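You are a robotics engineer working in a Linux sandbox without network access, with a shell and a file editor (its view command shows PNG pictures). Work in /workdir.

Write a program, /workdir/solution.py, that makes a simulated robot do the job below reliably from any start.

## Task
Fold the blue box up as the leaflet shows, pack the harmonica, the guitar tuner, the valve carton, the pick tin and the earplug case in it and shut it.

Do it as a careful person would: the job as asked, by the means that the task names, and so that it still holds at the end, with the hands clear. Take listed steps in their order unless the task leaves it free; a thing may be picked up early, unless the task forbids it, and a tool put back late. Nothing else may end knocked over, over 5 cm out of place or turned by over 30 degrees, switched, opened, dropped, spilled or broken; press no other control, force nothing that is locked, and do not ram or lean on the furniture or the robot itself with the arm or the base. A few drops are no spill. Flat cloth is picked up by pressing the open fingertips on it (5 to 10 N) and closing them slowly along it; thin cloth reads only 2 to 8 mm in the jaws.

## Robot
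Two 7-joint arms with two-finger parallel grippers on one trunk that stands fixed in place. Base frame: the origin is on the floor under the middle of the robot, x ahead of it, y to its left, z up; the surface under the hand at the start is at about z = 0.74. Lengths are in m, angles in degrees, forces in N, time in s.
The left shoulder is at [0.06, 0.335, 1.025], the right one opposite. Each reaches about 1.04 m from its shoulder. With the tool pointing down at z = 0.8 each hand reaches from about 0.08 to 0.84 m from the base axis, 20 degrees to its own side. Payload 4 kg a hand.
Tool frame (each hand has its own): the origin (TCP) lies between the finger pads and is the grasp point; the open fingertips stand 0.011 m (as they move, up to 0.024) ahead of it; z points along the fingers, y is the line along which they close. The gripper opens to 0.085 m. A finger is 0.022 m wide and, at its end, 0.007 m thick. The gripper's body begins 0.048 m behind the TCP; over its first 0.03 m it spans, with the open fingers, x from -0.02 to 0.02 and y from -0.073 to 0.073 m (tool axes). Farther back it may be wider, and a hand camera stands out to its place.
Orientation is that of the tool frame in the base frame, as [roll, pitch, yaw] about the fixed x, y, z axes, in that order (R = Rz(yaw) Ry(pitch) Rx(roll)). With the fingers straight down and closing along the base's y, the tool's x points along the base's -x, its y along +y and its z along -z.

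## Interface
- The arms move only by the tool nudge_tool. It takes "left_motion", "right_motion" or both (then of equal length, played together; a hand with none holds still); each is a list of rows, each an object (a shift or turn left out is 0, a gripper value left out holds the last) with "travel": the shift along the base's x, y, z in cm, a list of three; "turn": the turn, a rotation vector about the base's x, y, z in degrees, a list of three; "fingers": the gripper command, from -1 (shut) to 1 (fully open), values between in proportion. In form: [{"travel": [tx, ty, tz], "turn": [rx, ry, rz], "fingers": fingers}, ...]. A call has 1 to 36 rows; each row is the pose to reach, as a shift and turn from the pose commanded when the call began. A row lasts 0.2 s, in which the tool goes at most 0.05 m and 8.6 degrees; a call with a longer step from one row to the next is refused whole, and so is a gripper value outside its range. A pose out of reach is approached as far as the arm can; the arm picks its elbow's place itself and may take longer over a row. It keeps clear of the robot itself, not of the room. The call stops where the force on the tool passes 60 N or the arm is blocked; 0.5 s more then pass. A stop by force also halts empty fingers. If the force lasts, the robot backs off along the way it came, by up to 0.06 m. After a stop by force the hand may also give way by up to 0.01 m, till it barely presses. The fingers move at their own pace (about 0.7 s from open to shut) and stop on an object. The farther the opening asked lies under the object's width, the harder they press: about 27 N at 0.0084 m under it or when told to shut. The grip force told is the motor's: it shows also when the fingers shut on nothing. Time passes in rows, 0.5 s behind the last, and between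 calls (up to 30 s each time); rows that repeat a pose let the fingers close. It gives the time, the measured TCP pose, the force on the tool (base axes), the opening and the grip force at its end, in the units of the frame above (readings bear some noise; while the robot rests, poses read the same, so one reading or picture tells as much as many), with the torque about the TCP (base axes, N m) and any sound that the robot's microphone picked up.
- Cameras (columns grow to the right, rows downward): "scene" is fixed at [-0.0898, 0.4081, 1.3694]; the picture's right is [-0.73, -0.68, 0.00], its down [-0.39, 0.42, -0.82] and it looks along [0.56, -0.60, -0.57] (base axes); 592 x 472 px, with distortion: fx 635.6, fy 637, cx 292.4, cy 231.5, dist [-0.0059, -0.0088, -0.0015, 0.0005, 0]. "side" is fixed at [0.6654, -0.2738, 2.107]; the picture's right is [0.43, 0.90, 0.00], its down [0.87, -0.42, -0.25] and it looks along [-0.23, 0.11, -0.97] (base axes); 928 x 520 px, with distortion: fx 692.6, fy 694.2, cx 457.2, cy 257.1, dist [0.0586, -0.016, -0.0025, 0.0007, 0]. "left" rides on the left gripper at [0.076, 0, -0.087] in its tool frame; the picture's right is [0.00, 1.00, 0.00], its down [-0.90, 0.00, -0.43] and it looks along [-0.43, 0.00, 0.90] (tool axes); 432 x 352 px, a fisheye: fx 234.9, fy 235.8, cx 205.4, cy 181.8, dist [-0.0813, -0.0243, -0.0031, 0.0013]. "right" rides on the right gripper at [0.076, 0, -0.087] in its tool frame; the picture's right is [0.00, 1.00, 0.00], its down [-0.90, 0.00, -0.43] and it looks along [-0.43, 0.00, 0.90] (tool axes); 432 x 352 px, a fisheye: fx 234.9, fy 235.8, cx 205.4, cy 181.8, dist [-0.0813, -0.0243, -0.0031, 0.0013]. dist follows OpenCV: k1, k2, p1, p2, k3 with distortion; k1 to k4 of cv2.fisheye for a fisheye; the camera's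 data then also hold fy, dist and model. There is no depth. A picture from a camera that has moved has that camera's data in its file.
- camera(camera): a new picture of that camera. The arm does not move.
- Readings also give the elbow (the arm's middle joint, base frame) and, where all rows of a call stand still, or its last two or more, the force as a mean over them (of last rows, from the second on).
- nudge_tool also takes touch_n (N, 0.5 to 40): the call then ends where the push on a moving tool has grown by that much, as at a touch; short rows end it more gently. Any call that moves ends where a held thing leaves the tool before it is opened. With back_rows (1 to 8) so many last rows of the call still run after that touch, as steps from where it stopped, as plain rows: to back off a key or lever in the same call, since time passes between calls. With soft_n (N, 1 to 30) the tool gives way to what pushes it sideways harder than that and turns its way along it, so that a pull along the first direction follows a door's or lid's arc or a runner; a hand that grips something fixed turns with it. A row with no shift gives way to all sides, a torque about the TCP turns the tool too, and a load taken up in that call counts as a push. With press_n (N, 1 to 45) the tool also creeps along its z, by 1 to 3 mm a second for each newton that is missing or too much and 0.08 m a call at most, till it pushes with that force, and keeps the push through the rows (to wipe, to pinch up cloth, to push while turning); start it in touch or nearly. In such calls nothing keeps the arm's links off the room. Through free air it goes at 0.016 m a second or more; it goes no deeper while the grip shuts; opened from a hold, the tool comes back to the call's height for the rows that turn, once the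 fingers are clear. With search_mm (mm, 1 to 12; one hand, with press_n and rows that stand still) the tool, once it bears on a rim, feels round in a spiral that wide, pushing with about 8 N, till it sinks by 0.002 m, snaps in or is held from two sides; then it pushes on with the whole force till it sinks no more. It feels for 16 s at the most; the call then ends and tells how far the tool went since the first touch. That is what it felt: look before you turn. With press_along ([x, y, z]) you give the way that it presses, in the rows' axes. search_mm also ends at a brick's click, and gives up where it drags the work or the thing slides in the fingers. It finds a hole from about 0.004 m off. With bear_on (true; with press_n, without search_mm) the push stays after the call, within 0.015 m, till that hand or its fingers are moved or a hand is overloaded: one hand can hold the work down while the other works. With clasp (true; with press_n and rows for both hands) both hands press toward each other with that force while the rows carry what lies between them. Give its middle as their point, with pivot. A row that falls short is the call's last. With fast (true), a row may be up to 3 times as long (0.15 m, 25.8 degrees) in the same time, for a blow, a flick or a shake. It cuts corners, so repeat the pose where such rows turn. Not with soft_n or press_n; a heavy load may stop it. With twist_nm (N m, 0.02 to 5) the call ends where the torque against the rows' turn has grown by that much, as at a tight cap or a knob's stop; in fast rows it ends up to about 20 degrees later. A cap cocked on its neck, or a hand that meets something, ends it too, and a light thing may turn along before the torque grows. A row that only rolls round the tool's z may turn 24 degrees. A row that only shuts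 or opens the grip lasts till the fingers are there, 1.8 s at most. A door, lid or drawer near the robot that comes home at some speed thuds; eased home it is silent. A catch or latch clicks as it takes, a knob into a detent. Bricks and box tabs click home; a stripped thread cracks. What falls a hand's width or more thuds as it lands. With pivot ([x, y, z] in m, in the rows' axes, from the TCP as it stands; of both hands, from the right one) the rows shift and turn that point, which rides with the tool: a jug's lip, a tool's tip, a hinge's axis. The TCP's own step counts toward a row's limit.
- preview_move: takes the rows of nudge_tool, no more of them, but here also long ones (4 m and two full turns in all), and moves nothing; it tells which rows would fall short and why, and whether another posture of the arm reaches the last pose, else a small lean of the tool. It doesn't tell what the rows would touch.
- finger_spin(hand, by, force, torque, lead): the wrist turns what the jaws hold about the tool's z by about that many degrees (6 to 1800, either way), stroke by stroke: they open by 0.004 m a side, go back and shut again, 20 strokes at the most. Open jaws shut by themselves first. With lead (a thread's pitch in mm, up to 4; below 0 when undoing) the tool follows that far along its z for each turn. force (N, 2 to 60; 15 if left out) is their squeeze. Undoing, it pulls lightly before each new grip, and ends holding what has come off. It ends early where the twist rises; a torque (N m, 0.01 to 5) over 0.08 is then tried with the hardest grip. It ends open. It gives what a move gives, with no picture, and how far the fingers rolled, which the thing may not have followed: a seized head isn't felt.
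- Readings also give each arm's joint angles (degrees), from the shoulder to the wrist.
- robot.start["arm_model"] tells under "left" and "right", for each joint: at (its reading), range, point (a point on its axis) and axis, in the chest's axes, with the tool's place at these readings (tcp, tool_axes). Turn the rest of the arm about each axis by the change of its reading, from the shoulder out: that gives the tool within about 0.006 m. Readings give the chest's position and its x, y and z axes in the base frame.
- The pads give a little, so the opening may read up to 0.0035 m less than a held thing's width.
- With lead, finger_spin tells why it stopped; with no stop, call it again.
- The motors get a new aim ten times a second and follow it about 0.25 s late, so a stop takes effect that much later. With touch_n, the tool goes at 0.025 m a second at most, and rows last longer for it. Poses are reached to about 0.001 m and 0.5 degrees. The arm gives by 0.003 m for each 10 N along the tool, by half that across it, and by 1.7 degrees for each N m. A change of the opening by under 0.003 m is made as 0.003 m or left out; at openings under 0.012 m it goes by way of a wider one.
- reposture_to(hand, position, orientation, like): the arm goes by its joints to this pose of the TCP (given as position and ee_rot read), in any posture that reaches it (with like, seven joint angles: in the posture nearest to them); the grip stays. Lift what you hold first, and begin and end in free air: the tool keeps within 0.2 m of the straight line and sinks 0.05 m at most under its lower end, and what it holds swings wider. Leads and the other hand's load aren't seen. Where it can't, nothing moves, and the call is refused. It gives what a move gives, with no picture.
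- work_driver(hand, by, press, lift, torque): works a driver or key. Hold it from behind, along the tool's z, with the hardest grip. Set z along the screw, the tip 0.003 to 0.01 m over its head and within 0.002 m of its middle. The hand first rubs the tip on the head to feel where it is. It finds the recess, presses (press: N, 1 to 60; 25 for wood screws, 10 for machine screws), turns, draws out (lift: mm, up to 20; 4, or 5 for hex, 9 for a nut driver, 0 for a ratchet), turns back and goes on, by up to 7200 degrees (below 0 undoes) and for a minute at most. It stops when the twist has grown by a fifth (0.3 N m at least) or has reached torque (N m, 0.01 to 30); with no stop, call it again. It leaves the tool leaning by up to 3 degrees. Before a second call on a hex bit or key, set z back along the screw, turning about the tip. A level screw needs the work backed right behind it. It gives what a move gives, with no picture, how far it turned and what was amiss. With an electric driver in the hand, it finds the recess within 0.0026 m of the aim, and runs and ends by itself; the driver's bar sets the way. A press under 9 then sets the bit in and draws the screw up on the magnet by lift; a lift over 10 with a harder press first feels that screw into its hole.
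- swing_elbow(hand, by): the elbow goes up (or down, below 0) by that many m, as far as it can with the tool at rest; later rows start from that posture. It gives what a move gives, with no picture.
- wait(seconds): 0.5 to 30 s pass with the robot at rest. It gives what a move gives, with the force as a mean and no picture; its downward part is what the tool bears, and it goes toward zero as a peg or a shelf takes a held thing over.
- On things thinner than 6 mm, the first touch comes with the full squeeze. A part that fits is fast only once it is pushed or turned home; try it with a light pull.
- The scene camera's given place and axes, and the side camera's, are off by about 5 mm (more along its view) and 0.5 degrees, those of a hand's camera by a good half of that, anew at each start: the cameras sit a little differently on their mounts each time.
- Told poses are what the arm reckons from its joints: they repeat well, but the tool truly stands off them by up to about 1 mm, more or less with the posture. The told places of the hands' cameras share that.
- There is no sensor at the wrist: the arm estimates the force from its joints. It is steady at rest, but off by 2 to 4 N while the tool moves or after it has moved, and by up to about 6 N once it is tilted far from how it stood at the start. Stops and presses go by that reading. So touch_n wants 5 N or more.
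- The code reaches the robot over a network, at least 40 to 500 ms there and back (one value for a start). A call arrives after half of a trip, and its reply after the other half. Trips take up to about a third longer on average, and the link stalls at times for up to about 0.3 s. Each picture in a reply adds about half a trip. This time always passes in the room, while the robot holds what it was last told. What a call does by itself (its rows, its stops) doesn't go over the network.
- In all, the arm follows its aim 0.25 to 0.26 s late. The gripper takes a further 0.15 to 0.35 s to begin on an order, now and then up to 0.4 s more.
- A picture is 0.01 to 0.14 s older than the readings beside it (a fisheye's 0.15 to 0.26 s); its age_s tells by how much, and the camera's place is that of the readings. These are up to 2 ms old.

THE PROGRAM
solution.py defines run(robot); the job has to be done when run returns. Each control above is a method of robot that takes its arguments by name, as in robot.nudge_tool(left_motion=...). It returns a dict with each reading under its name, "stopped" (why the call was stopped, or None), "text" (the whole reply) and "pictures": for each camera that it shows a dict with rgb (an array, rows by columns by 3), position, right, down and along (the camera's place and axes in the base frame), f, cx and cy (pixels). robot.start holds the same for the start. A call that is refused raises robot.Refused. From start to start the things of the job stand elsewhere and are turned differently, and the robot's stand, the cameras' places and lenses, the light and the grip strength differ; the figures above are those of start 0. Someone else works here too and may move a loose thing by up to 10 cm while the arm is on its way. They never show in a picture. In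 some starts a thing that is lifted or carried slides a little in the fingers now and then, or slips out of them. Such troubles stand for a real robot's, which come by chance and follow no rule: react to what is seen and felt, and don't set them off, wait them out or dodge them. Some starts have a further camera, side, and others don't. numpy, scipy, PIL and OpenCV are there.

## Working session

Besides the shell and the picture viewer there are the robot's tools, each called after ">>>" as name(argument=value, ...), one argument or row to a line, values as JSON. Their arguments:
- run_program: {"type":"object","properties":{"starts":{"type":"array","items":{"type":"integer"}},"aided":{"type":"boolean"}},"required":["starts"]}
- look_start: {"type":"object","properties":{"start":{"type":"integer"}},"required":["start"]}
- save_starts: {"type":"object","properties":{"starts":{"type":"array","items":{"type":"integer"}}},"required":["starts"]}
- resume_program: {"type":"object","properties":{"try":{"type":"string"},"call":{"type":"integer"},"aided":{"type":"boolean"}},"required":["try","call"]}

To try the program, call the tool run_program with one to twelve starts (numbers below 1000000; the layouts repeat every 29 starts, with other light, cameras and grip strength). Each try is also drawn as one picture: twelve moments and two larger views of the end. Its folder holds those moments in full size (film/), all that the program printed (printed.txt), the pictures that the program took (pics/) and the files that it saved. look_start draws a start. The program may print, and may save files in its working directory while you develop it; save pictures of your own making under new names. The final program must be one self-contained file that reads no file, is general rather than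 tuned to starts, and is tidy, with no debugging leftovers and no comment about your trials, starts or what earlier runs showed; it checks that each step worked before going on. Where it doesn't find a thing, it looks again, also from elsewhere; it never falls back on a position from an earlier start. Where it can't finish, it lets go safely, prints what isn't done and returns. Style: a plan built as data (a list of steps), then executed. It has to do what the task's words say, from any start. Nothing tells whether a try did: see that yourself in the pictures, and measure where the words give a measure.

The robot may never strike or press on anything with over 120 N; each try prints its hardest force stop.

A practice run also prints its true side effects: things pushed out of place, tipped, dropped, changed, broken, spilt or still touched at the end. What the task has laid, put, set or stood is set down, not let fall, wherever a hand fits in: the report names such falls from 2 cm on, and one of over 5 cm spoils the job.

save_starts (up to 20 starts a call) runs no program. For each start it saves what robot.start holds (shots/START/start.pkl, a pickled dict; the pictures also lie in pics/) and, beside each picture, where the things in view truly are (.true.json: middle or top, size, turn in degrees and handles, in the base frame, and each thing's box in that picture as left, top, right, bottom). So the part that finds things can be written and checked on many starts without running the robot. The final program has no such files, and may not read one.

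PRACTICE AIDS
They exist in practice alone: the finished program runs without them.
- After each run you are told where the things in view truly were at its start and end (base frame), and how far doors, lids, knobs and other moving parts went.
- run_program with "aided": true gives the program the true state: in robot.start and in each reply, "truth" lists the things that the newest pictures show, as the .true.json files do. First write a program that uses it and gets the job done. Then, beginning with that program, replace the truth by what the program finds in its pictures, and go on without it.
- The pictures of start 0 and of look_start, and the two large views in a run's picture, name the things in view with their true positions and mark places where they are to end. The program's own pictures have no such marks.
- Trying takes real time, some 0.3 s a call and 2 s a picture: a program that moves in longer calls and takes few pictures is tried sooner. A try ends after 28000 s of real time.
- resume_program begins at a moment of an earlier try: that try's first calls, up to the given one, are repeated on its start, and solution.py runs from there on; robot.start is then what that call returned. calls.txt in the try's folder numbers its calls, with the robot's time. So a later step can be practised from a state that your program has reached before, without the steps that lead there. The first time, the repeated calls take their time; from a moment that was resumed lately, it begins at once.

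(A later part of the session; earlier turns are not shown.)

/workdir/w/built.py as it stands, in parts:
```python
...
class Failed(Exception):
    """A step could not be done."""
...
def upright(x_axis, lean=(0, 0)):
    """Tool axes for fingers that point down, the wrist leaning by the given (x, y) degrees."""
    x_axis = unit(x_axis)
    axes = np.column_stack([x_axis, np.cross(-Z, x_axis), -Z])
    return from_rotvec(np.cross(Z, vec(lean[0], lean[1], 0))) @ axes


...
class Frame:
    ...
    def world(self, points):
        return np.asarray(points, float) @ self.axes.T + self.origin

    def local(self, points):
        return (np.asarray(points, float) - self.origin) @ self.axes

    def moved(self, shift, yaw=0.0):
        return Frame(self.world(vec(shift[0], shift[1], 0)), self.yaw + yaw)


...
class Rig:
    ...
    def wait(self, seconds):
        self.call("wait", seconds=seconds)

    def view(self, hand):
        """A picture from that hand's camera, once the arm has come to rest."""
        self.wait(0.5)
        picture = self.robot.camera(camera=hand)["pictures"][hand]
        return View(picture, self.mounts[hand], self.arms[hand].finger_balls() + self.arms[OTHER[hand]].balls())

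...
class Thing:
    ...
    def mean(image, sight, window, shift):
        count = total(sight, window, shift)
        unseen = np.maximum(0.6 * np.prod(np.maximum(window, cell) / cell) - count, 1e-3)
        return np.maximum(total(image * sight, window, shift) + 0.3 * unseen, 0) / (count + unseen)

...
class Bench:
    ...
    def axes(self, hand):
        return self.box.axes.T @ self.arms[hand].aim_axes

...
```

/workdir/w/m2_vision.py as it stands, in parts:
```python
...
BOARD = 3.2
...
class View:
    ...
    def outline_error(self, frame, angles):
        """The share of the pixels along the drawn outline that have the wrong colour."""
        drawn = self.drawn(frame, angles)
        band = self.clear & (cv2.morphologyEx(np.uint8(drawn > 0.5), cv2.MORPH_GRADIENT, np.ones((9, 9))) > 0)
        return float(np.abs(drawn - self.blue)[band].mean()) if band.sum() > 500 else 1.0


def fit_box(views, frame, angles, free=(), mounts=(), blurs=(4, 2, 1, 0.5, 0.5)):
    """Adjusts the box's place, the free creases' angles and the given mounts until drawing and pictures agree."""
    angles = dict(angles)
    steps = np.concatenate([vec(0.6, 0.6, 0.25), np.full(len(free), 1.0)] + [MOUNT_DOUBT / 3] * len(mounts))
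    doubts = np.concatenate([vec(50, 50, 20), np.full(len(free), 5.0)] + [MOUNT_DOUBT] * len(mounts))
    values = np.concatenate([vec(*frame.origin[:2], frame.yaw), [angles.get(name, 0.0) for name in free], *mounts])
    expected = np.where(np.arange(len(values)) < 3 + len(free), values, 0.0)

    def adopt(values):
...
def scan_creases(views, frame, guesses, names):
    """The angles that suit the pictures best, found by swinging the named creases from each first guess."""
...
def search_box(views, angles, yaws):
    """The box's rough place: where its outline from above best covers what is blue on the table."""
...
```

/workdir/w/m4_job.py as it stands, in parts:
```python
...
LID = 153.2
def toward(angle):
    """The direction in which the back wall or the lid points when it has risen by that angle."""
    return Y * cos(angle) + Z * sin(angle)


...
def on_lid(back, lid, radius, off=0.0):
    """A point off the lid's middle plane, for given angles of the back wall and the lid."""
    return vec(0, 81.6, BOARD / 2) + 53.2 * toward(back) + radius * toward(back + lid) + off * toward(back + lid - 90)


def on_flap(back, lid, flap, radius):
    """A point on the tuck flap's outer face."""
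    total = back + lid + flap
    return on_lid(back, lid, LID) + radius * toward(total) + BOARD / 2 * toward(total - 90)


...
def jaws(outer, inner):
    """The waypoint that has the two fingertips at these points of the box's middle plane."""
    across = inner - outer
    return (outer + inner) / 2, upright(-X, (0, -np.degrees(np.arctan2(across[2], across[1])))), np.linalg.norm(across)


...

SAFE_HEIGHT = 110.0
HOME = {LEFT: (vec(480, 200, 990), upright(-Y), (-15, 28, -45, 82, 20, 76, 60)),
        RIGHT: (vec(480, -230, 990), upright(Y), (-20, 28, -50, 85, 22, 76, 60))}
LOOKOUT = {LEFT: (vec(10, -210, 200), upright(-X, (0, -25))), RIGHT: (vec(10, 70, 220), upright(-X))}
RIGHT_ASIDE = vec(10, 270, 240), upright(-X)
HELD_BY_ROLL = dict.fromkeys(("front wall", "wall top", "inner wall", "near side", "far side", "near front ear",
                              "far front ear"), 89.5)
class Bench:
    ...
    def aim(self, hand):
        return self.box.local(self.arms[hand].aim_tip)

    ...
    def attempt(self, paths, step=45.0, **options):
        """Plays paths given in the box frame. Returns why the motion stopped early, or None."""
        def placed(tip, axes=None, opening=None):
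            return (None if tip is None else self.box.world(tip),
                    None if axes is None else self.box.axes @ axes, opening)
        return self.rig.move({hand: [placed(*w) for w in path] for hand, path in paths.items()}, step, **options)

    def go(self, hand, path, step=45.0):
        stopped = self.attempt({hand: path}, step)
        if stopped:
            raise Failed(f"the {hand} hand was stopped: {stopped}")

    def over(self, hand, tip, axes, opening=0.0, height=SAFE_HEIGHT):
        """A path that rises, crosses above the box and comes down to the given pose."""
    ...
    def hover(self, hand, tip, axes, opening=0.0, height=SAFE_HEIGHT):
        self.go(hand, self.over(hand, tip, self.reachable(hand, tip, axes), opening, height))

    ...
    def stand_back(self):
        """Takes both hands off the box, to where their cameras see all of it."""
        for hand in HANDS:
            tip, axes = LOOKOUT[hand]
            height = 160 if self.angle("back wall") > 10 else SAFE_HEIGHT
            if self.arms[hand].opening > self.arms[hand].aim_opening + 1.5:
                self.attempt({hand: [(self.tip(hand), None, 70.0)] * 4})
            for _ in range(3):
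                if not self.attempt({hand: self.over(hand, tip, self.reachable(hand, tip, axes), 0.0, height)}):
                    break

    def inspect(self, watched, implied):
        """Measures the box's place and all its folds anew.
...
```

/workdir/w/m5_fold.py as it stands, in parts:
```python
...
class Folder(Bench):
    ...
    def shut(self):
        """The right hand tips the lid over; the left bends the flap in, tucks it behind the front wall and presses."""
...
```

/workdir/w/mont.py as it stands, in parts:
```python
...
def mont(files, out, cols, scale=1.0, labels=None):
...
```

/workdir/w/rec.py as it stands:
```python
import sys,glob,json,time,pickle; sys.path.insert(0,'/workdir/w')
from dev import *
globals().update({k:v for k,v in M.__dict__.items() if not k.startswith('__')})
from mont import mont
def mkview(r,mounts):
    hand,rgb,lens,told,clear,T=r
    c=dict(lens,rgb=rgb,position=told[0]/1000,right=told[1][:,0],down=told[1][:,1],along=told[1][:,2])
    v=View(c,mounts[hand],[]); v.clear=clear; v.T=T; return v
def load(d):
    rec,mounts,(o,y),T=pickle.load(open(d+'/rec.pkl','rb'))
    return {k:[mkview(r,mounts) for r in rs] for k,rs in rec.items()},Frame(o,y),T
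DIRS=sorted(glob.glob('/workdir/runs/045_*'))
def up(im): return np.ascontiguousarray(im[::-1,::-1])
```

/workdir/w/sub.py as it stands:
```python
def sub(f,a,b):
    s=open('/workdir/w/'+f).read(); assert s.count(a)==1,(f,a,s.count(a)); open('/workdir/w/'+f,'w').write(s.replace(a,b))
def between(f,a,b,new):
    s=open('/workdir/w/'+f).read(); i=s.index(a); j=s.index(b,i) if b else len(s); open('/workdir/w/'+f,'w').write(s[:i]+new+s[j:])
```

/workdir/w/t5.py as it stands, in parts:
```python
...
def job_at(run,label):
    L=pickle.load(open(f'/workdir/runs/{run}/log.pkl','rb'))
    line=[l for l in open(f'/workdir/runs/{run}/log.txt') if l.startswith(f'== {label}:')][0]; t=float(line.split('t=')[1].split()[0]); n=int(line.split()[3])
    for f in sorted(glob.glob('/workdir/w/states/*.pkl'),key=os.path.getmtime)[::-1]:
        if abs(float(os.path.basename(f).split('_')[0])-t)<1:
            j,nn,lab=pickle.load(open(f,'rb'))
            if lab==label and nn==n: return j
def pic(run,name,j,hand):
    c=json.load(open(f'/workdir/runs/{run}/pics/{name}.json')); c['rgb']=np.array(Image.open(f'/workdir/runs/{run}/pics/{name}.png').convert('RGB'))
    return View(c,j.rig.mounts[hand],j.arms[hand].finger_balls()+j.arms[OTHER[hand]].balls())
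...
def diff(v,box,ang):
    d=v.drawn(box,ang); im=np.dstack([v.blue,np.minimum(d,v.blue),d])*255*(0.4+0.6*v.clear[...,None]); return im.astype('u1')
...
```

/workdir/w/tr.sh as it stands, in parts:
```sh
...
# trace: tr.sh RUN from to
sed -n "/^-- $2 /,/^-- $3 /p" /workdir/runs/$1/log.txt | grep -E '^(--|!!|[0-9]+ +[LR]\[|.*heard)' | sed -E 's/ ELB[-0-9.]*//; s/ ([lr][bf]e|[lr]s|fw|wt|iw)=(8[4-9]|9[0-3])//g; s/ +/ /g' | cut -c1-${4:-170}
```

```bash
cd /workdir; cat runs/052_start1/log.txt | sed -E 's/ ELB[-0-9.]*//; s/ ([lr][bf]e|[lr]s|fw|wt|iw)=(8[4-9]|9[0-3])//g; s/ +/ /g' | cut -c1-220 | head -80
```

```text
STATE MISMATCH 3.2300000000000004
resumed after 25
-- 26 pack the harmonica
501 R[ 10.1 269.9 240.4] F[-1 -2 -2] box[-0.4 -3.3]-0 bw=38 llw=96 lf=46 rlw=95
502 L[ -36.7 -239.1 288.1] F[-1 1 0] box[-0.4 -3.3]-0 bw=38 llw=96 lf=46 rlw=95
503 box[-0.4 -3.3]-0 bw=38 llw=96 lf=46 rlw=95
## see300 0.12 [-57 419]
505 L[ -48.7 -399.3 288.2] F[0 2 1] box[-0.4 -3.3]-0 bw=38 llw=96 lf=46 rlw=95
506 box[-0.4 -3.3]-0 bw=38 llw=96 lf=46 rlw=95
## see300 0.60 [-2 1]
508 L[ 49.6 -456.9 138.9] F[0 1 0] w85.3 box[-0.4 -3.3]-0 bw=38 llw=96 lf=46 rlw=95
509 box[-0.4 -3.3]-0 bw=38 llw=96 lf=46 rlw=95
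## see120 0.65 [0 1]
511 L[ 22.2 -458.9 64.6] F[1 1 0] w85.3 box[-0.4 -3.3]-0 bw=38 llw=96 lf=46 rlw=95
512 box[-0.4 -3.3]-0 bw=38 llw=96 lf=46 rlw=95
## see120 0.65 [-2 1]
514 L[ 22. -458.9 31.5] F[-1 1 1] w41.2 box[-0.4 -3.3]-0 bw=38 llw=96 lf=46 rlw=95
515 L[ 21.8 -459. 4. ] F[0 1 1] w41.2 box[-0.4 -3.3]-0 bw=38 llw=96 lf=46 rlw=95
516 L[ 21.9 -459.1 2.5] F[0 1 1] w27.9 box[-0.4 -3.3]-0 bw=38 llw=96 lf=46 rlw=95
517 L[ 22.3 -458.9 11.2] F[ 1 0 -1] w27.9 box[-0.4 -3.3]-0 bw=38 llw=96 lf=46 rlw=95
518 L[-0.4 48.2 74.8] F[ 0 0 -1] w27.9 box[-0.4 -3.3]-0 bw=38 lf=46
519 box[-0.4 -3.3]-0 bw=38 lf=46
## held harmonica [ 0.5 0.6 -7.1] tilt 0 w27.9
521 L[-0.3 48.8 21.3] F[0 1 1] w27.9 box[-0.4 -3.3]-0 bw=38 lf=46
522 L[-0.5 48.2 5.3] F[0 1 0] w27.9 box[-0.4 -3.3]-0 bw=38 lf=46
523 L[-0.6 49.1 5.9] F[-2 2 1] w34.0 box[-0.4 -3.3]-0 bw=38 lf=46
524 L[-0.2 48.9 74.1] F[1 0 1] w34.0 box[-0.4 -3.3]-0 bw=38 lf=46
525 L[ 9.8 -210.2 200.3] F[ 2 2 -1] box[-0.4 -3.3]-0 llw=96 lf=46 rlw=95
526 R[ 10. 69.2 220. ] F[ 0 -2 0] box[-0.4 -3.3]-0 bw=38 llw=96 lf=46 rlw=95
527 box[-0.4 -3.3]-0 bw=38 llw=96 lf=46 rlw=95
529 box[-0.4 -3.3]-0 bw=38 llw=96 lf=46 rlw=95
## box(461,-151,184) err(-0.2,2.8,-0.0) out 0.09 0.11 ns90/89 fs90/89 fbe91/88 nbe92/88 ffe90/90 nfe90/90 iw90/90 fw90/90 wt90/89 fwg96/96 nw94/95 flap48/46 bw40/38 lid-2/0
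== 26: call 530 t=1176 wall=50 bw=38 llw=96 lf=46 rlw=95
-- 27 shut the lid
531 L[ -0.4 -87.9 41.4] F[ 2 0 -1] box[ 0.2 -1.8]0 rlw=95
532 R[ -0. 263.3 100.6] F[ 1 -1 -1] box[ 0.2 -1.8]0 llw=96 lf=46 rlw=95
533 R[ -0. 108.3 185.2] F[-1 0 1] box[ 0.2 -1.8]0 llw=96 lid=6 lf=46 rlw=95
534 R[ -0.1 48.5 179. ] F[ 0 -2 1] box[ 0.2 -1.8]0 llw=96 lid=19 lf=46 rlw=95
535 R[ 0.2 -18.1 125.7] F[0 0 0] box[ 0.2 -1.8]0 llw=96 lid=57 lf=46 rlw=95
536 L[ -0.3 -85.8 155.5] F[1 0 1] box[ 0.2 -1.8]0 llw=96 lid=56 lf=46 rlw=95
537 L[ -0.9 -81.1 121.6] F[2 0 0] box[ 0.2 -1.8]0 bw=90 llw=96 lid=58 lf=58 rlw=95
538 R[ 0.4 113.9 42.2] F[ 0 -2 0] box[ 0.2 -1.8]0 bw=90 lid=58 lf=58
539 R[ 0.7 93.5 42.3] F[ 0 -1 1] box[ 0.2 -1.8]0 bw=90 lid=58 lf=58 rlw=95
540 L[ -0.6 -78.2 113.3] F[1 0 0] box[ 0.2 -1.8]0 bw=89 lid=60 lf=67
541 L[ -0.4 -72.9 105.8] F[ 1 -3 1] box[ 0.2 -1.8]0 bw=88 lid=61 lf=83
542 L[ -0.5 -68.2 97.1] F[ 1 -3 3] box[ 0.2 -1.8]0 bw=88 lid=63 lf=97
543 L[ -0.7 -72. 79.2] F[ 2 -3 2] box[ 0.2 -1.8]0 bw=88 lid=70 lf=99
544 L[ -0.8 -74.8 63.6] F[ 1 -2 1] box[-0.8 -1.8]0 bw=88 lid=76 lf=98
545 L[ -0.5 -95. 65.7] F[ 0 -1 0] box[ 0.2 -2.8]0 bw=88 lid=74 lf=71
546 L[ 0.5 -55.2 95.4] F[2 1 0] box[ -0. -19.9]0 bw=69 lid=44 lf=56
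547 L[ -0.6 -57.8 58.1] F[1 0 0] box[ -0. -19.9]0 bw=69 lid=44 rlw=95
548 box[ -0. -19.9]0 bw=69 lid=44 rlw=95
549 L[ -0.2 -57.5 90.4] F[0 2 1] box[ -0. -19.9]0 bw=69 lid=44 lf=56
550 R[ 0.3 119. 42.6] F[ 0 -2 0] box[ -0. -19.9]0 bw=59 lid=44 rlw=95
551 L[ 9.2 -210.5 200.9] F[1 2 0] box[ -0. -19.9]0 bw=59 llw=96 lid=45 lf=56 rlw=95
552 R[ 10.1 69.1 220.5] F[ 0 -2 0] box[ -0. -19.9]0 bw=50 llw=96 lid=41 lf=56 rlw=95
553 box[ -0. -19.9]0 bw=50 llw=96 lid=41 lf=56 rlw=95
555 box[ -0. -19.9]0 bw=50 llw=96 lid=41 lf=56 rlw=95
## box(460,-148,183) err(0.8,16.6,-0.9) out 0.23 0.20 ns90/89 fs90/89 fbe91/88 nbe92/88 ffe90/90 nfe90/90 iw90/90 fw90/90 wt90/89 fwg97/96 nw96/95 flap120/56 bw88/50 lid-2/41
shut the lid: the lid stands at -2 degrees; the flap stands at 120 degrees
557 L[ -0.3 -87.9 41.8] F[2 0 0] box[ 0.3 -1.6]1 lid=41 lf=56
558 R[ -0.1 123. 186.9] F[-1 -1 1] box[ 0.3 -1.6]1 llw=96 lid=55 lf=56 rlw=95
559 R[ -0.2 108.2 186. ] F[ 1 -2 2] box[ 0.3 -1.6]1 llw=96 lid=59 lf=56 rlw=95
560 R[ -0. 49.1 179.5] F[0 0 3] box[ 0.3 -1.6]1 llw=96 lid=63 lf=56 rlw=95
561 R[ -6.2 21.5 177.3] F[ 1 -2 2] box[2.5 2.2]2 llw=102 lid=62 lf=64 rlw=98 stopped in row 6 (right hand): the force on the tool passed its limit at 63 N (the readings are from after the
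!! Failed: the right hand was stopped: stopped in row 6 (right hand): the force on the tool passed its limit at 63 N (the readings are from after the stop); the commanded pose is now the measured one
562 L[ 10.5 -210.2 201.1] F[0 1 0] box[2.5 2.2]2 bw=60 lbe=98 llw=101 lid=62 lf=60 rbe=105 rlw=98
563 R[ 9.6 72.9 219.6] F[ 1 -1 -1] box[2.5 2.2]2 bw=37 llw=96 lid=38 lf=56 rlw=95
564 box[2.5 2.2]2 bw=37 llw=96 lid=38 lf=56 rlw=95
566 box[2.5 2.2]2 bw=37 llw=96 lid=38 lf=56 rlw=95
## box(460,-151,184) err(-1.4,1.2,-1.1) out 0.20 0.23 ns90/89 fs90/91 fbe91/88 nbe91/89 ffe90/90 nfe90/90 iw90/93 fw90/90 wt90/86 fwg94/96 nw96/95 flap13/56 bw2/37 lid80/38
shut the lid: the back wall stands at 2 degrees; the lid stands at 80 degrees; the flap stands at 13 degrees
568 L[ 1.2 -87.2 42.6] F[2 1 0] box[ 1.5 -0.1]1 lid=38 lf=56 rlw=95
569 R[ -0.2 189.3 133.1] F[ 1 -1 0] box[ 1.5 -0.1]1 llw=96 lid=35 lf=56 rlw=95
570 R[ -0. 111.7 183.7] F[-1 -2 1] box[ 1.5 -0.1]1 lid=35 lf=56 rlw=95
571 R[ -0.1 51.6 177.4] F[ 0 -2 2] box[ 1.5 -0.1]1 llw=96 lid=35 lf=56
572 R[ -0.5 -15.6 124.4] F[ 0 -3 -1] box[ 1.5 -0.1]1 bw=14
573 L[ 0.6 -85.8 156.1] F[2 0 1] box[ 1.5 -0.1]1 bw=14
574 L[ 1. -81. 121.7] F[ 1 1 -1] box[ 1.5 -0.1]1 bw=14
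575 R[ -0.3 117.9 40.8] F[ 1 -3 0] box[ 1.5 -0.1]1 bw=14 llw=96 lid=35 rlw=95
```

View /workdir/runs/052_start1/film.png

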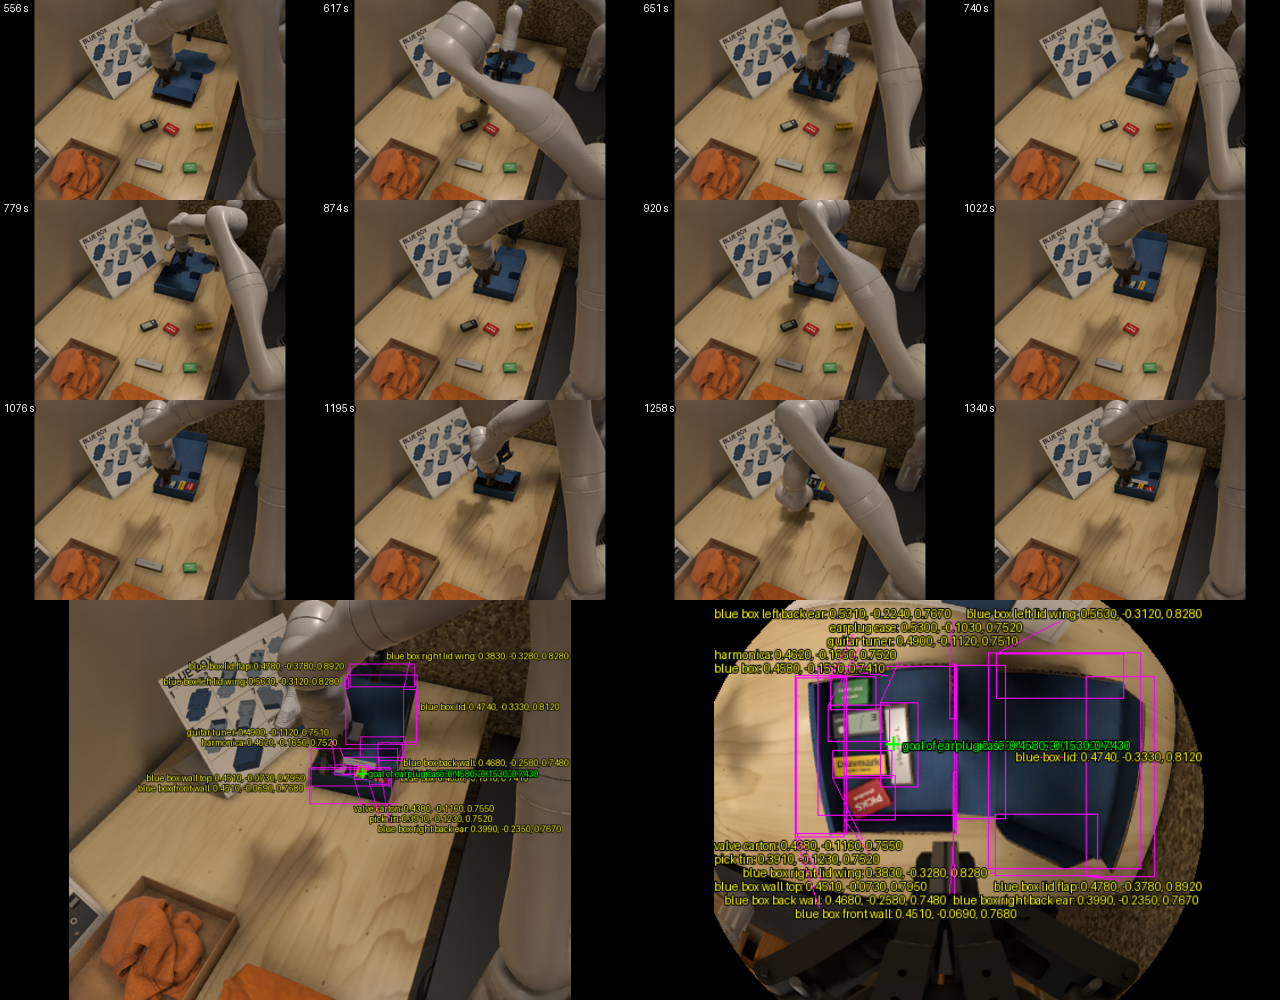

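```bash
cd /workdir/w; python3 - <<'E'
from sub import *
between('m5_fold.py',"    def shut(self):",None,'''    def shut(self):
        """The right hand tips the lid over and then straddles its hinge; the left tucks the flap in and presses."""
        def behind_lid(back, lid, clear=0.0):
            lean = np.interp(back + lid, (40, 75), (20, 0))
            if back + lid < 90:
                spot = on_lid(back, lid, LID) + Y * BOARD / 2 - toward(90 - lean) * 22
            else:
                spot = on_lid(back, lid, LID - 22, BOARD / 2)
            return spot + toward(-lean) * (FINGER_HALF_WIDTH + clear), upright(Y, (0, lean))

        def astride(lid, clear=0.0):
            return jaws(on_lid(90, lid, 55, BOARD / 2) + clear * toward(45), vec(0, 83.2, 38) + clear * toward(20))

        def before_flap(lid, flap, clear=0.0):
            return on_flap(89, lid, flap, 29) + toward(lid + flap - 1) * clear + vec(0, -4, 3), upright(-X, (0, -35))
        back, lid = self.angle("back wall"), self.angle("lid")
        self.go(LEFT, self.over(LEFT, vec(0, -108, 42), upright(-X, (0, -52))) + [(vec(0, -87.5, 42),)])
        behind = behind_lid(back, lid, 18)
        self.go(RIGHT, self.over(RIGHT, *behind, height=on_flap(back, lid, self.angle("flap"), 44)[2] + 30))
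        rising = [behind_lid(angle, max(lid, 12)) for angle in (50, 60, 77, 90) if angle > back]
        self.go(RIGHT, rising + [behind_lid(90, angle) for angle in (20, 30, 45, 58) if angle > min(lid, 50)], step=12)
        self.go(LEFT, [(vec(0, -140, 55),), (vec(0, -140, 150),), before_flap(58, 46, 20)])
        self.go(LEFT, [before_flap(58, 46), before_flap(60, 62)], step=6)
        self.go(RIGHT, [(self.aim(RIGHT) + vec(0, 8, 14),), (vec(0, 90, 140),)])
        self.hover(RIGHT, *astride(56, 25))
        self.go(RIGHT, [astride(56, 8), astride(56)], step=6)
        self.go(LEFT, [before_flap(*angles) for angles in ((61, 75), (62, 90), (64, 104), (71, 104), (77, 102))], step=5)
        self.go(RIGHT, [astride(angle) for angle in (63, 70, 77)], step=6)
        for angle in (79, 81, 83):
            self.attempt({RIGHT: [astride(angle)], LEFT: [(self.aim(LEFT) - Y * 2.5,)]})
        self.go(LEFT, [(self.aim(LEFT) + vec(0, -20, 2),)], step=8)
        self.go(RIGHT, [astride(85), astride(87)], step=3)
        self.go(LEFT, [(vec(0, -95, 100),), (vec(0, -57, 100),), (vec(0, -57, 80),)])
        self.go(LEFT, [(vec(0, -57, 60),), (vec(0, -57, 58),)], step=5)
        self.rig.wait(20)
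        self.go(RIGHT, [astride(85, 4), astride(80, 15)], step=4)
        self.go(LEFT, [(vec(0, -57, 90),)], step=8)
''')
between('m2_vision.py','def scan_creases','CELL = 4.0','''def scan_creases(views, frame, guesses, names):
    """The angles that suit the pictures best, found by swinging the named creases from each first guess.

    The first two creases are swung together.
    """
    def misfit(angles):
        return sum(view.misfit(frame, angles) for view in views)
    if len(names) > 1:
        pairs = [{**guesses[-1], names[0]: a, names[1]: b} for a in range(0, 97, 12) for b in range(0, 97, 12)]
        guesses = guesses + [min(pairs, key=misfit)]
    results = []
    for angles in guesses:
        for name in names[::-1]:
            angles = min([angles] + [{**angles, name: float(angle)} for angle in range(0, 121, 8)], key=misfit)
        results.append(angles)
    return min(results, key=misfit)


''')
between('m4_job.py',"        hoped = {**self.angles","    # -- pressing",'''        hoped = {**self.angles, **implied, **{name: np.mean(bounds) for name, bounds in watched.items()}}
        guesses = [hoped, self.angles] if implied or len(watched) > 1 else [hoped]
        held = HELD_BY_ROLL if self.angle("front wall") > 80 and self.angle("wall top") > 70 else {}
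        for _ in range(3):
            self.stand_back()
            self.views = [self.rig.view(hand) for hand in HANDS]
            box, fits = self.box, []
            for reach in (0, 16, 40):
                if fits:
                    rough = search_box(self.views, fits[-1][2], self.box.yaw + np.arange(-reach, reach + 1, 4))
                    box = fit_box(self.views, rough, fits[-1][2], blurs=(8, 4, 2))[0]
                angles = {**scan_creases(self.views, box, guesses, list(watched)), **held}
                box, angles = fit_box(self.views, box, angles, [name for name in angles if name not in held])
                fits.append((max(view.outline_error(box, angles) for view in self.views), box, angles))
                if fits[-1][0] < 0.16:
                    break
            error, box, angles = min(fits, key=lambda fit: fit[0])
            if error < 0.22:
                self.box, self.angles = box, angles
                return
        raise Failed("the pictures do not show the box as expected")

''')
E
cat > t10.py <<'E'
from t5 import *
import copy
run='052_start1'; j=job_at(run,26)
print(sorted(os.listdir(f'/workdir/runs/{run}/pics'))[-20:])
j.stand_back=lambda:None
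fs=sorted(glob.glob(f'/workdir/runs/{run}/pics/*.png'),key=lambda f:int(os.path.basename(f).split('_')[0]))[-6:]
ims=[]
for k in range(3):
    names=[os.path.basename(f)[:-4] for f in fs[2*k:2*k+2]]
    V={h:pic(run,n,j,h) for h,n in zip(HANDS,names)}
    j.rig.view=lambda h:V[h]; t0=time.time()
    j.inspect(PLAN[-1].creases,{})
    print(names,j.box.origin,j.box.yaw,{k:round(j.angles[k]) for k in ('back wall','lid','flap')},[round(v.outline_error(j.box,j.angles),2) for v in j.views],time.time()-t0)
    for v in j.views: ims+=[v.rgb[...,::-1].astype('u1'),diff(v,j.box,j.angles)]
mont(ims,'/workdir/w/a.png',4,0.8)
E
python3 t10.py
```

```text
['567_left.json', '567_left.png', '574_left.json', '574_left.png', '582_left.json', '582_left.png', '584_right.json', '584_right.png', '609_left.json', '609_left.png', '611_right.json', '611_right.png', '621_left.json', '621_left.png', '623_right.json', '623_right.png', '648_left.json', '648_left.png', '650_right.json', '650_right.png']Traceback (most recent call last):
  File "/workdir/w/t10.py", line 12, in <module>
    j.inspect(PLAN[-1].creases,{})
    ~~~~~~~~~^^^^^^^^^^^^^^^^^^^^^
  File "/workdir/w/built.py", line 837, in inspect
    raise Failed("the pictures do not show the box as expected")
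M.Failed: the pictures do not show the box as expected
```

View /workdir/w/a.png

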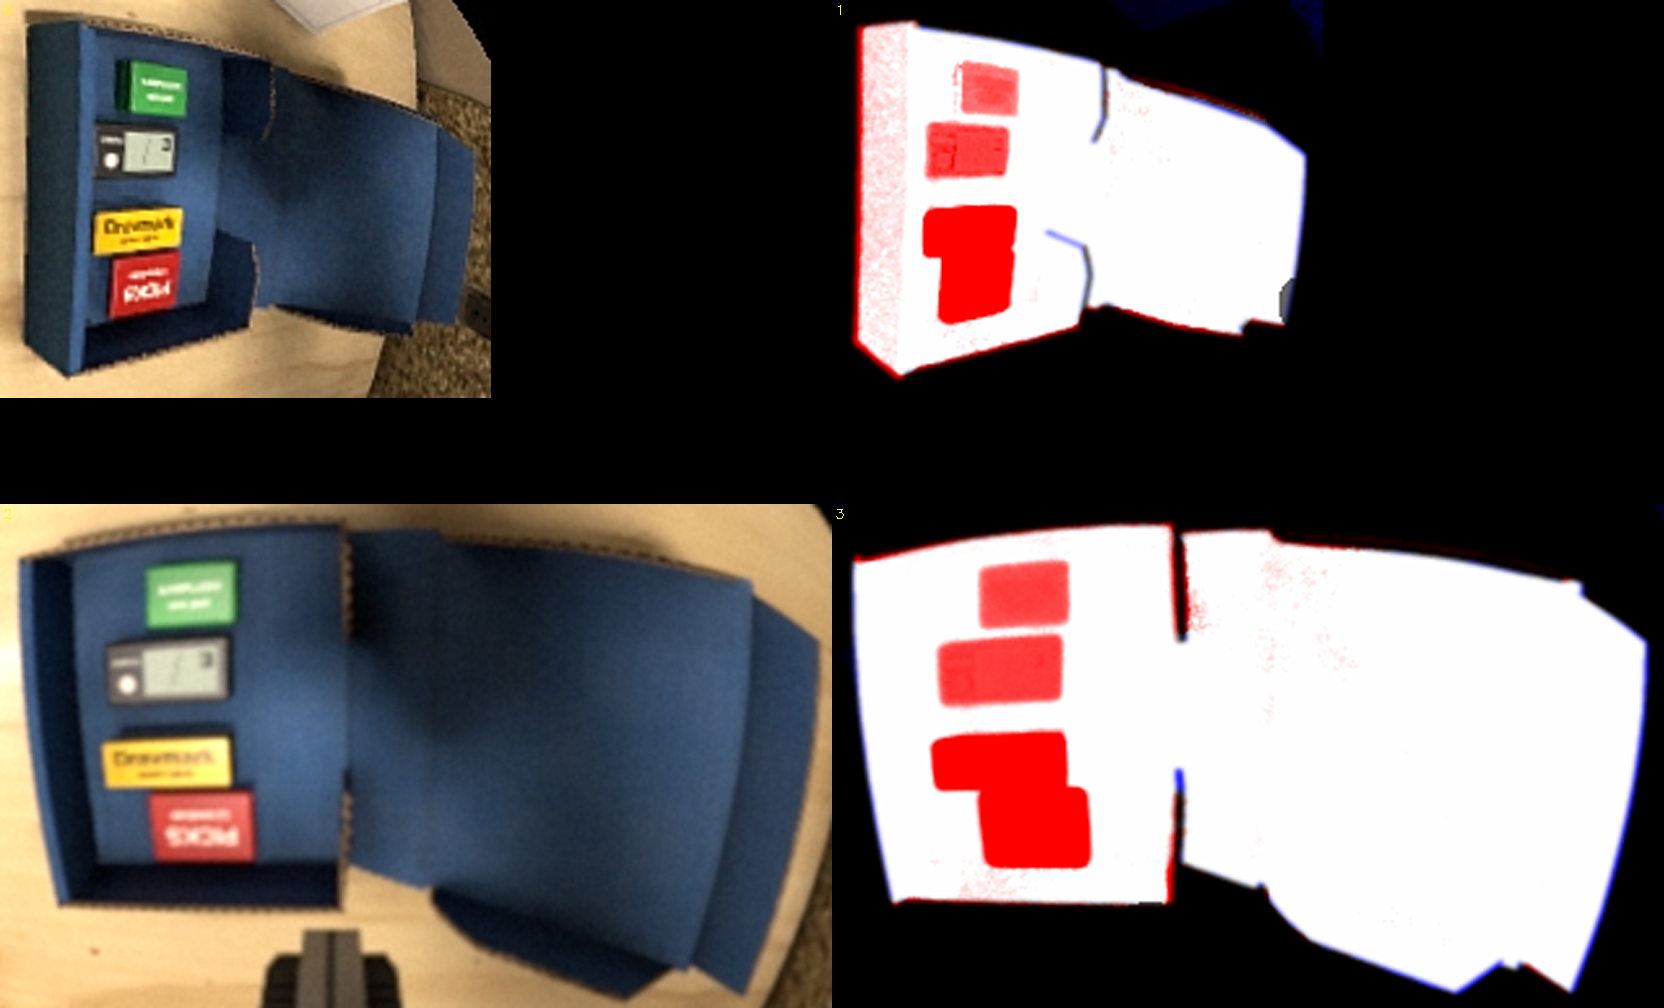

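```bash
cd /workdir/w; cat > t10.py <<'E'
from t5 import *
run='052_start1'; j=job_at(run,26)
j.stand_back=lambda:None
fs=sorted(glob.glob(f'/workdir/runs/{run}/pics/*.png'),key=lambda f:int(os.path.basename(f).split('_')[0]))[-6:]
ims=[]; fb=M.fit_box
def spy(V,b,a,free=(),**k):
    r=fb(V,b,a,free,**k); print('  ',len(free),{k:round(a[k]) for k in ('back wall','lid','flap')},'->',b0.local(r[0].origin)[:2],round(r[0].yaw-b0.yaw,1),{k:round(r[1][k]) for k in ('back wall','lid','flap')},[round(v.outline_error(*r),2) for v in V]); return r
M.fit_box=spy; b0=j.box; a0=dict(j.angles)
for k,(dy,bw,lid) in enumerate(((-19.9,50,41),(-14,37,38),(-3,14,35))):
    names=[os.path.basename(f)[:-4] for f in fs[2*k:2*k+2]]
    V={h:pic(run,n,j,h) for h,n in zip(HANDS,names)}
    j.rig.view=lambda h:V[h]; t0=time.time(); j.box,j.angles=b0,a0
    try: j.inspect(PLAN[-1].creases,{})
    except Failed: print('failed')
    print(time.time()-t0)
    for v in j.views: ims+=[v.rgb[...,::-1].astype('u1'),diff(v,b0.moved((0,dy)),{**a0,'back wall':bw,'lid':lid,'flap':56})]
mont(ims,'/workdir/w/a.png',4,0.8)
E
python3 t10.py | awk '!s[$0]++'
```

```text
   7 {'back wall': 60, 'lid': 36, 'flap': 48} -> [ 0.1 -1.1] -0.4 {'back wall': 61, 'lid': 35, 'flap': 47} [0.23, 0.21]
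   0 {'back wall': 61, 'lid': 35, 'flap': 47} -> [19.8 76.9] 15.1 {'back wall': 61, 'lid': 35, 'flap': 47} [0.39, 0.55]
   7 {'back wall': 96, 'lid': 12, 'flap': 48} -> [17.4 75.1] 14.4 {'back wall': 98, 'lid': 10, 'flap': 48} [0.34, 0.46]
   0 {'back wall': 98, 'lid': 10, 'flap': 48} -> [10.7 80.8] 28.3 {'back wall': 98, 'lid': 10, 'flap': 48} [0.38, 0.43]
   7 {'back wall': 96, 'lid': 16, 'flap': 48} -> [10.4 77.8] 26.3 {'back wall': 97, 'lid': 13, 'flap': 47} [0.38, 0.44]
failed
44.780903577804565
   7 {'back wall': 60, 'lid': 12, 'flap': 56} -> [3.4 0.2] 0.5 {'back wall': 60, 'lid': 13, 'flap': 54} [0.22, 0.17]
   0 {'back wall': 60, 'lid': 13, 'flap': 54} -> [  5.3 112.9] 0.3 {'back wall': 60, 'lid': 13, 'flap': 54} [0.35, 0.43]
   7 {'back wall': 72, 'lid': 48, 'flap': 72} -> [  3.7 113.9] 1.3 {'back wall': 71, 'lid': 48, 'flap': 72} [0.29, 0.21]
   0 {'back wall': 71, 'lid': 48, 'flap': 72} -> [  5.  124.7] -0.3 {'back wall': 71, 'lid': 48, 'flap': 72} [0.28, 0.54]
   7 {'back wall': 84, 'lid': 36, 'flap': 80} -> [  3.6 121.9] 1.2 {'back wall': 81, 'lid': 37, 'flap': 80} [0.28, 0.23]
14.502642154693604
   7 {'back wall': 12, 'lid': 36, 'flap': 56} -> [2.8 1.1] 0.6 {'back wall': 13, 'lid': 36, 'flap': 55} [0.13, 0.13]
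4.61591649055481
```

View /workdir/w/a.png

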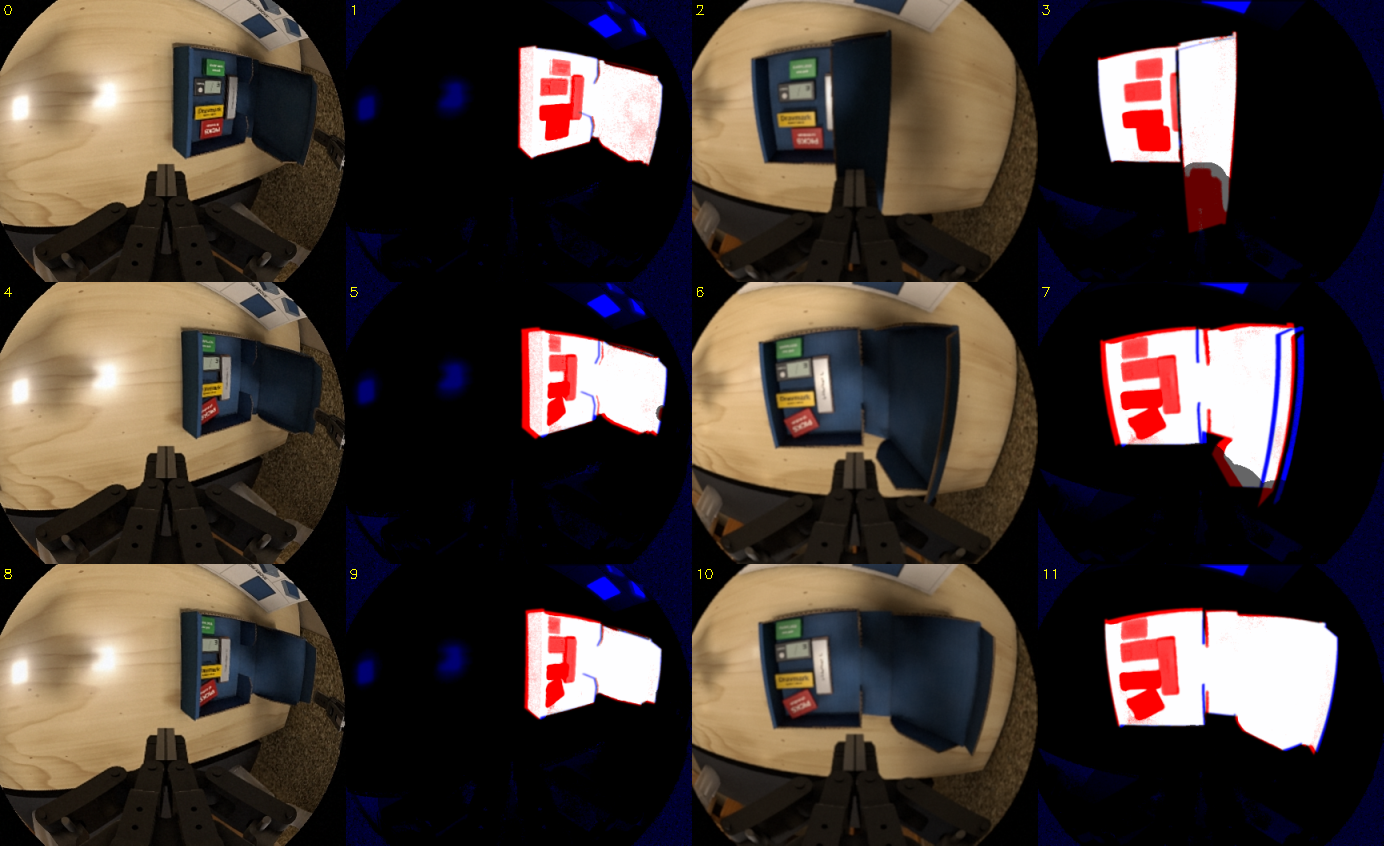

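```bash
cd /workdir/w; python3 - <<'E'
from sub import *
between('m2_vision.py','def scan_creases','CELL = 4.0','''def scan_creases(views, frame, guesses, names):
    """The angles that suit the pictures best, found by swinging the named creases from each first guess.

    The first two creases are also swung together.
    """
    def misfit(angles):
        return sum(view.misfit(frame, angles) for view in views)
    if len(names) > 1:
        pairs = [{**guesses[-1], names[0]: a, names[1]: b} for a in range(0, 97, 12) for b in range(0, 97, 12)]
        guesses = guesses + [min(pairs, key=misfit)]
    results = []
    for angles in guesses:
        for name in names[::-1]:
            angles = min([angles] + [{**angles, name: float(angle)} for angle in range(0, 121, 8)], key=misfit)
        results.append(angles)
    return min(results, key=misfit)


def scan_place(views, frame, angles):
    """The box's place, within a hand's width of the given one, that suits the parts standing round its floor best."""
    def misfit(option):
        return sum(view.misfit(option, angles, ahead_of=option.world(vec(0, 40, 0)), way=-option.axes[:, 1]) for view in views)
    for step in (40, 20, 10, 5):
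        for _ in range(2):
            frame = min((frame.moved((x, y)) for x in (0, -step, step) for y in (0, -step, step)), key=misfit)
            frame = min((frame.moved((0, 0), yaw) for yaw in (0, -step / 3, step / 3)), key=misfit)
    return frame


''')
E
cat > t11.py <<'E'
from t5 import *
run='052_start1'; j=job_at(run,26)
fs=sorted(glob.glob(f'/workdir/runs/{run}/pics/*.png'),key=lambda f:int(os.path.basename(f).split('_')[0]))[-6:]
b0=j.box; a0=dict(j.angles); W=list(PLAN[-1].creases)
def show(t,V,b,a): print('  ',t,b0.local(b.origin)[:2],round(b.yaw-b0.yaw,1),{k:round(a[k]) for k in W},[round(v.outline_error(b,a),2) for v in V])
for k,(dy,bw,lid) in enumerate(((-19.9,50,41),(-14,37,38))):
    names=[os.path.basename(f)[:-4] for f in fs[2*k:2*k+2]]
    V=[pic(run,n,j,h) for h,n in zip(HANDS,names)]
    for start in (b0,b0.moved((25,20),6)):
        print(k); b=start; t0=time.time()
        for r in range(3):
            a=scan_creases(V,b,[a0],W); show('scan',V,b,a)
            b,a=fit_box(V,b,a,W,blurs=(4,2,1) if r==0 else (16,12,12,8,8,4,2,1)); show('fit',V,b,a)
        print(time.time()-t0)
E
python3 t11.py
```

```text
0
   scan [0. 0.] 0.0 {'back wall': 60, 'lid': 36, 'flap': 48} [0.23, 0.21]
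   fit [ 0.1 -1.2] -0.4 {'back wall': 60, 'lid': 35, 'flap': 47} [0.24, 0.21]
   scan [ 0.1 -1.2] -0.4 {'back wall': 60, 'lid': 36, 'flap': 48} [0.23, 0.25]
   fit [  0.2 -16.1] -0.3 {'back wall': 56, 'lid': 36, 'flap': 51} [0.13, 0.15]
   scan [  0.2 -16.1] -0.3 {'back wall': 36, 'lid': 60, 'flap': 56} [0.15, 0.25]
   fit [ -0.5 -17.8] 0.1 {'back wall': 37, 'lid': 57, 'flap': 56} [0.16, 0.17]
11.42978549003601
0
   scan [25. 20.] 6.0 {'back wall': 60, 'lid': 48, 'flap': 32} [0.41, 0.49]
   fit [20.7 16.8] 6.0 {'back wall': 59, 'lid': 47, 'flap': 32} [0.38, 0.48]
   scan [20.7 16.8] 6.0 {'back wall': 72, 'lid': 24, 'flap': 64} [0.36, 0.45]
   fit [  0.6 -13.4] -0.8 {'back wall': 68, 'lid': 22, 'flap': 66} [0.16, 0.22]
   scan [  0.6 -13.4] -0.8 {'back wall': 40, 'lid': 56, 'flap': 96} [0.19, 0.21]
   fit [ -0.2 -16.5] 0.0 {'back wall': 40, 'lid': 54, 'flap': 96} [0.15, 0.15]
12.013434886932373
1
   scan [0. 0.] 0.0 {'back wall': 60, 'lid': 12, 'flap': 56} [0.23, 0.27]
   fit [3.1 0.4] 0.4 {'back wall': 60, 'lid': 13, 'flap': 54} [0.22, 0.18]
   scan [3.1 0.4] 0.4 {'back wall': 60, 'lid': 12, 'flap': 56} [0.22, 0.26]
   fit [5.6 2.3] 0.8 {'back wall': 61, 'lid': 12, 'flap': 53} [0.22, 0.17]
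   scan [5.6 2.3] 0.8 {'back wall': 60, 'lid': 12, 'flap': 48} [0.21, 0.22]
   fit [5.6 3. ] 0.8 {'back wall': 62, 'lid': 13, 'flap': 51} [0.22, 0.19]
11.202754735946655
1
   scan [25. 20.] 6.0 {'back wall': 24, 'lid': 60, 'flap': 40} [0.35, 0.44]
   fit [20.  17.9] 5.6 {'back wall': 24, 'lid': 59, 'flap': 39} [0.32, 0.43]
   scan [20.  17.9] 5.6 {'back wall': 24, 'lid': 60, 'flap': 40} [0.32, 0.43]
   fit [4.5 3. ] 1.3 {'back wall': 23, 'lid': 57, 'flap': 42} [0.12, 0.27]
   scan [4.5 3. ] 1.3 {'back wall': 24, 'lid': 60, 'flap': 16} [0.14, 0.23]
   fit [4.9 1.8] 1.1 {'back wall': 23, 'lid': 61, 'flap': 18} [0.15, 0.34]
12.166375875473022
```

```bash
cd /workdir/w; python3 - <<'E'
from sub import *
between('m2_vision.py','def scan_place','CELL = 4.0','')
sub('m2_vision.py',"def fit_box(views, frame, angles, free=(), mounts=(), blurs=(4, 2, 1, 0.5, 0.5)):","""FINE = (4, 2, 1, 0.5, 0.5)  # blurs in pixels, for one round of a fit each
COARSE = (16, 12, 12, 8, 8, *FINE)


def fit_box(views, frame, angles, free=(), mounts=(), blurs=FINE):""")
between('m4_job.py',"            box, fits = self.box, []","            error, box, angles = min(fits",'''            box, fits = self.box, []
            for blurs in (FINE, COARSE, COARSE):
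                if len(fits) == 2:
                    box = search_box(self.views, fits[0][2], self.box.yaw + np.arange(-40, 41, 4))
                angles = {**scan_creases(self.views, box, guesses, list(watched)), **held}
                box, angles = fit_box(self.views, box, angles, [name for name in angles if name not in held], blurs=blurs)
                fits.append((max(view.outline_error(box, angles) for view in self.views), box, angles))
                if fits[-1][0] < 0.16:
                    break
''')
sub('m4_job.py','''            tip, axes = LOOKOUT[hand]
            height = 160 if self.angle("back wall") > 10 else SAFE_HEIGHT
''','''            tip, axes = LOOKOUT[hand]
            height = 160 if self.angle("back wall") > 10 else SAFE_HEIGHT
            if hand == RIGHT and self.angle("back wall") > 10:
                tip, height = vec(*tip[:2], OVER_LID), OVER_LID
''')
sub('m4_job.py',"SAFE_HEIGHT = 110.0\n","SAFE_HEIGHT = 110.0\nOVER_LID = 265.0\n")
sub('m4_job.py',"RIGHT_ASIDE = vec(10, 270, 240)","RIGHT_ASIDE = vec(10, 270, 250)")
sub('m5_fold.py','height=on_flap(back, lid, self.angle("flap"), 44)[2] + 30))','height=OVER_LID))')
E
python3 t10.py | awk '!s[$0]++'; grep '^== 26' ../runs/052_start1/log.txt
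```

```text
   7 {'back wall': 60, 'lid': 36, 'flap': 48} -> [ 0.1 -1.1] -0.4 {'back wall': 61, 'lid': 35, 'flap': 47} [0.23, 0.21]
   7 {'back wall': 60, 'lid': 36, 'flap': 48} -> [  0.1 -16.3] -0.2 {'back wall': 56, 'lid': 35, 'flap': 51} [0.13, 0.15]
9.469110488891602
   7 {'back wall': 60, 'lid': 12, 'flap': 56} -> [3.4 0.2] 0.5 {'back wall': 60, 'lid': 13, 'flap': 54} [0.22, 0.17]
   7 {'back wall': 60, 'lid': 12, 'flap': 56} -> [5.5 2.2] 0.9 {'back wall': 62, 'lid': 12, 'flap': 53} [0.22, 0.17]
   7 {'back wall': 72, 'lid': 48, 'flap': 72} -> [  4.  103.1] 0.5 {'back wall': 69, 'lid': 44, 'flap': 72} [0.28, 0.29]
15.400473356246948
   7 {'back wall': 12, 'lid': 36, 'flap': 56} -> [2.8 1.1] 0.6 {'back wall': 13, 'lid': 36, 'flap': 55} [0.13, 0.13]
4.3066020011901855
== 26: call 530 t=1176 wall=50 bw=38 fw=90 lbe=88 llw=96 lf=46 rbe=88 rlw=95 wt=89
```

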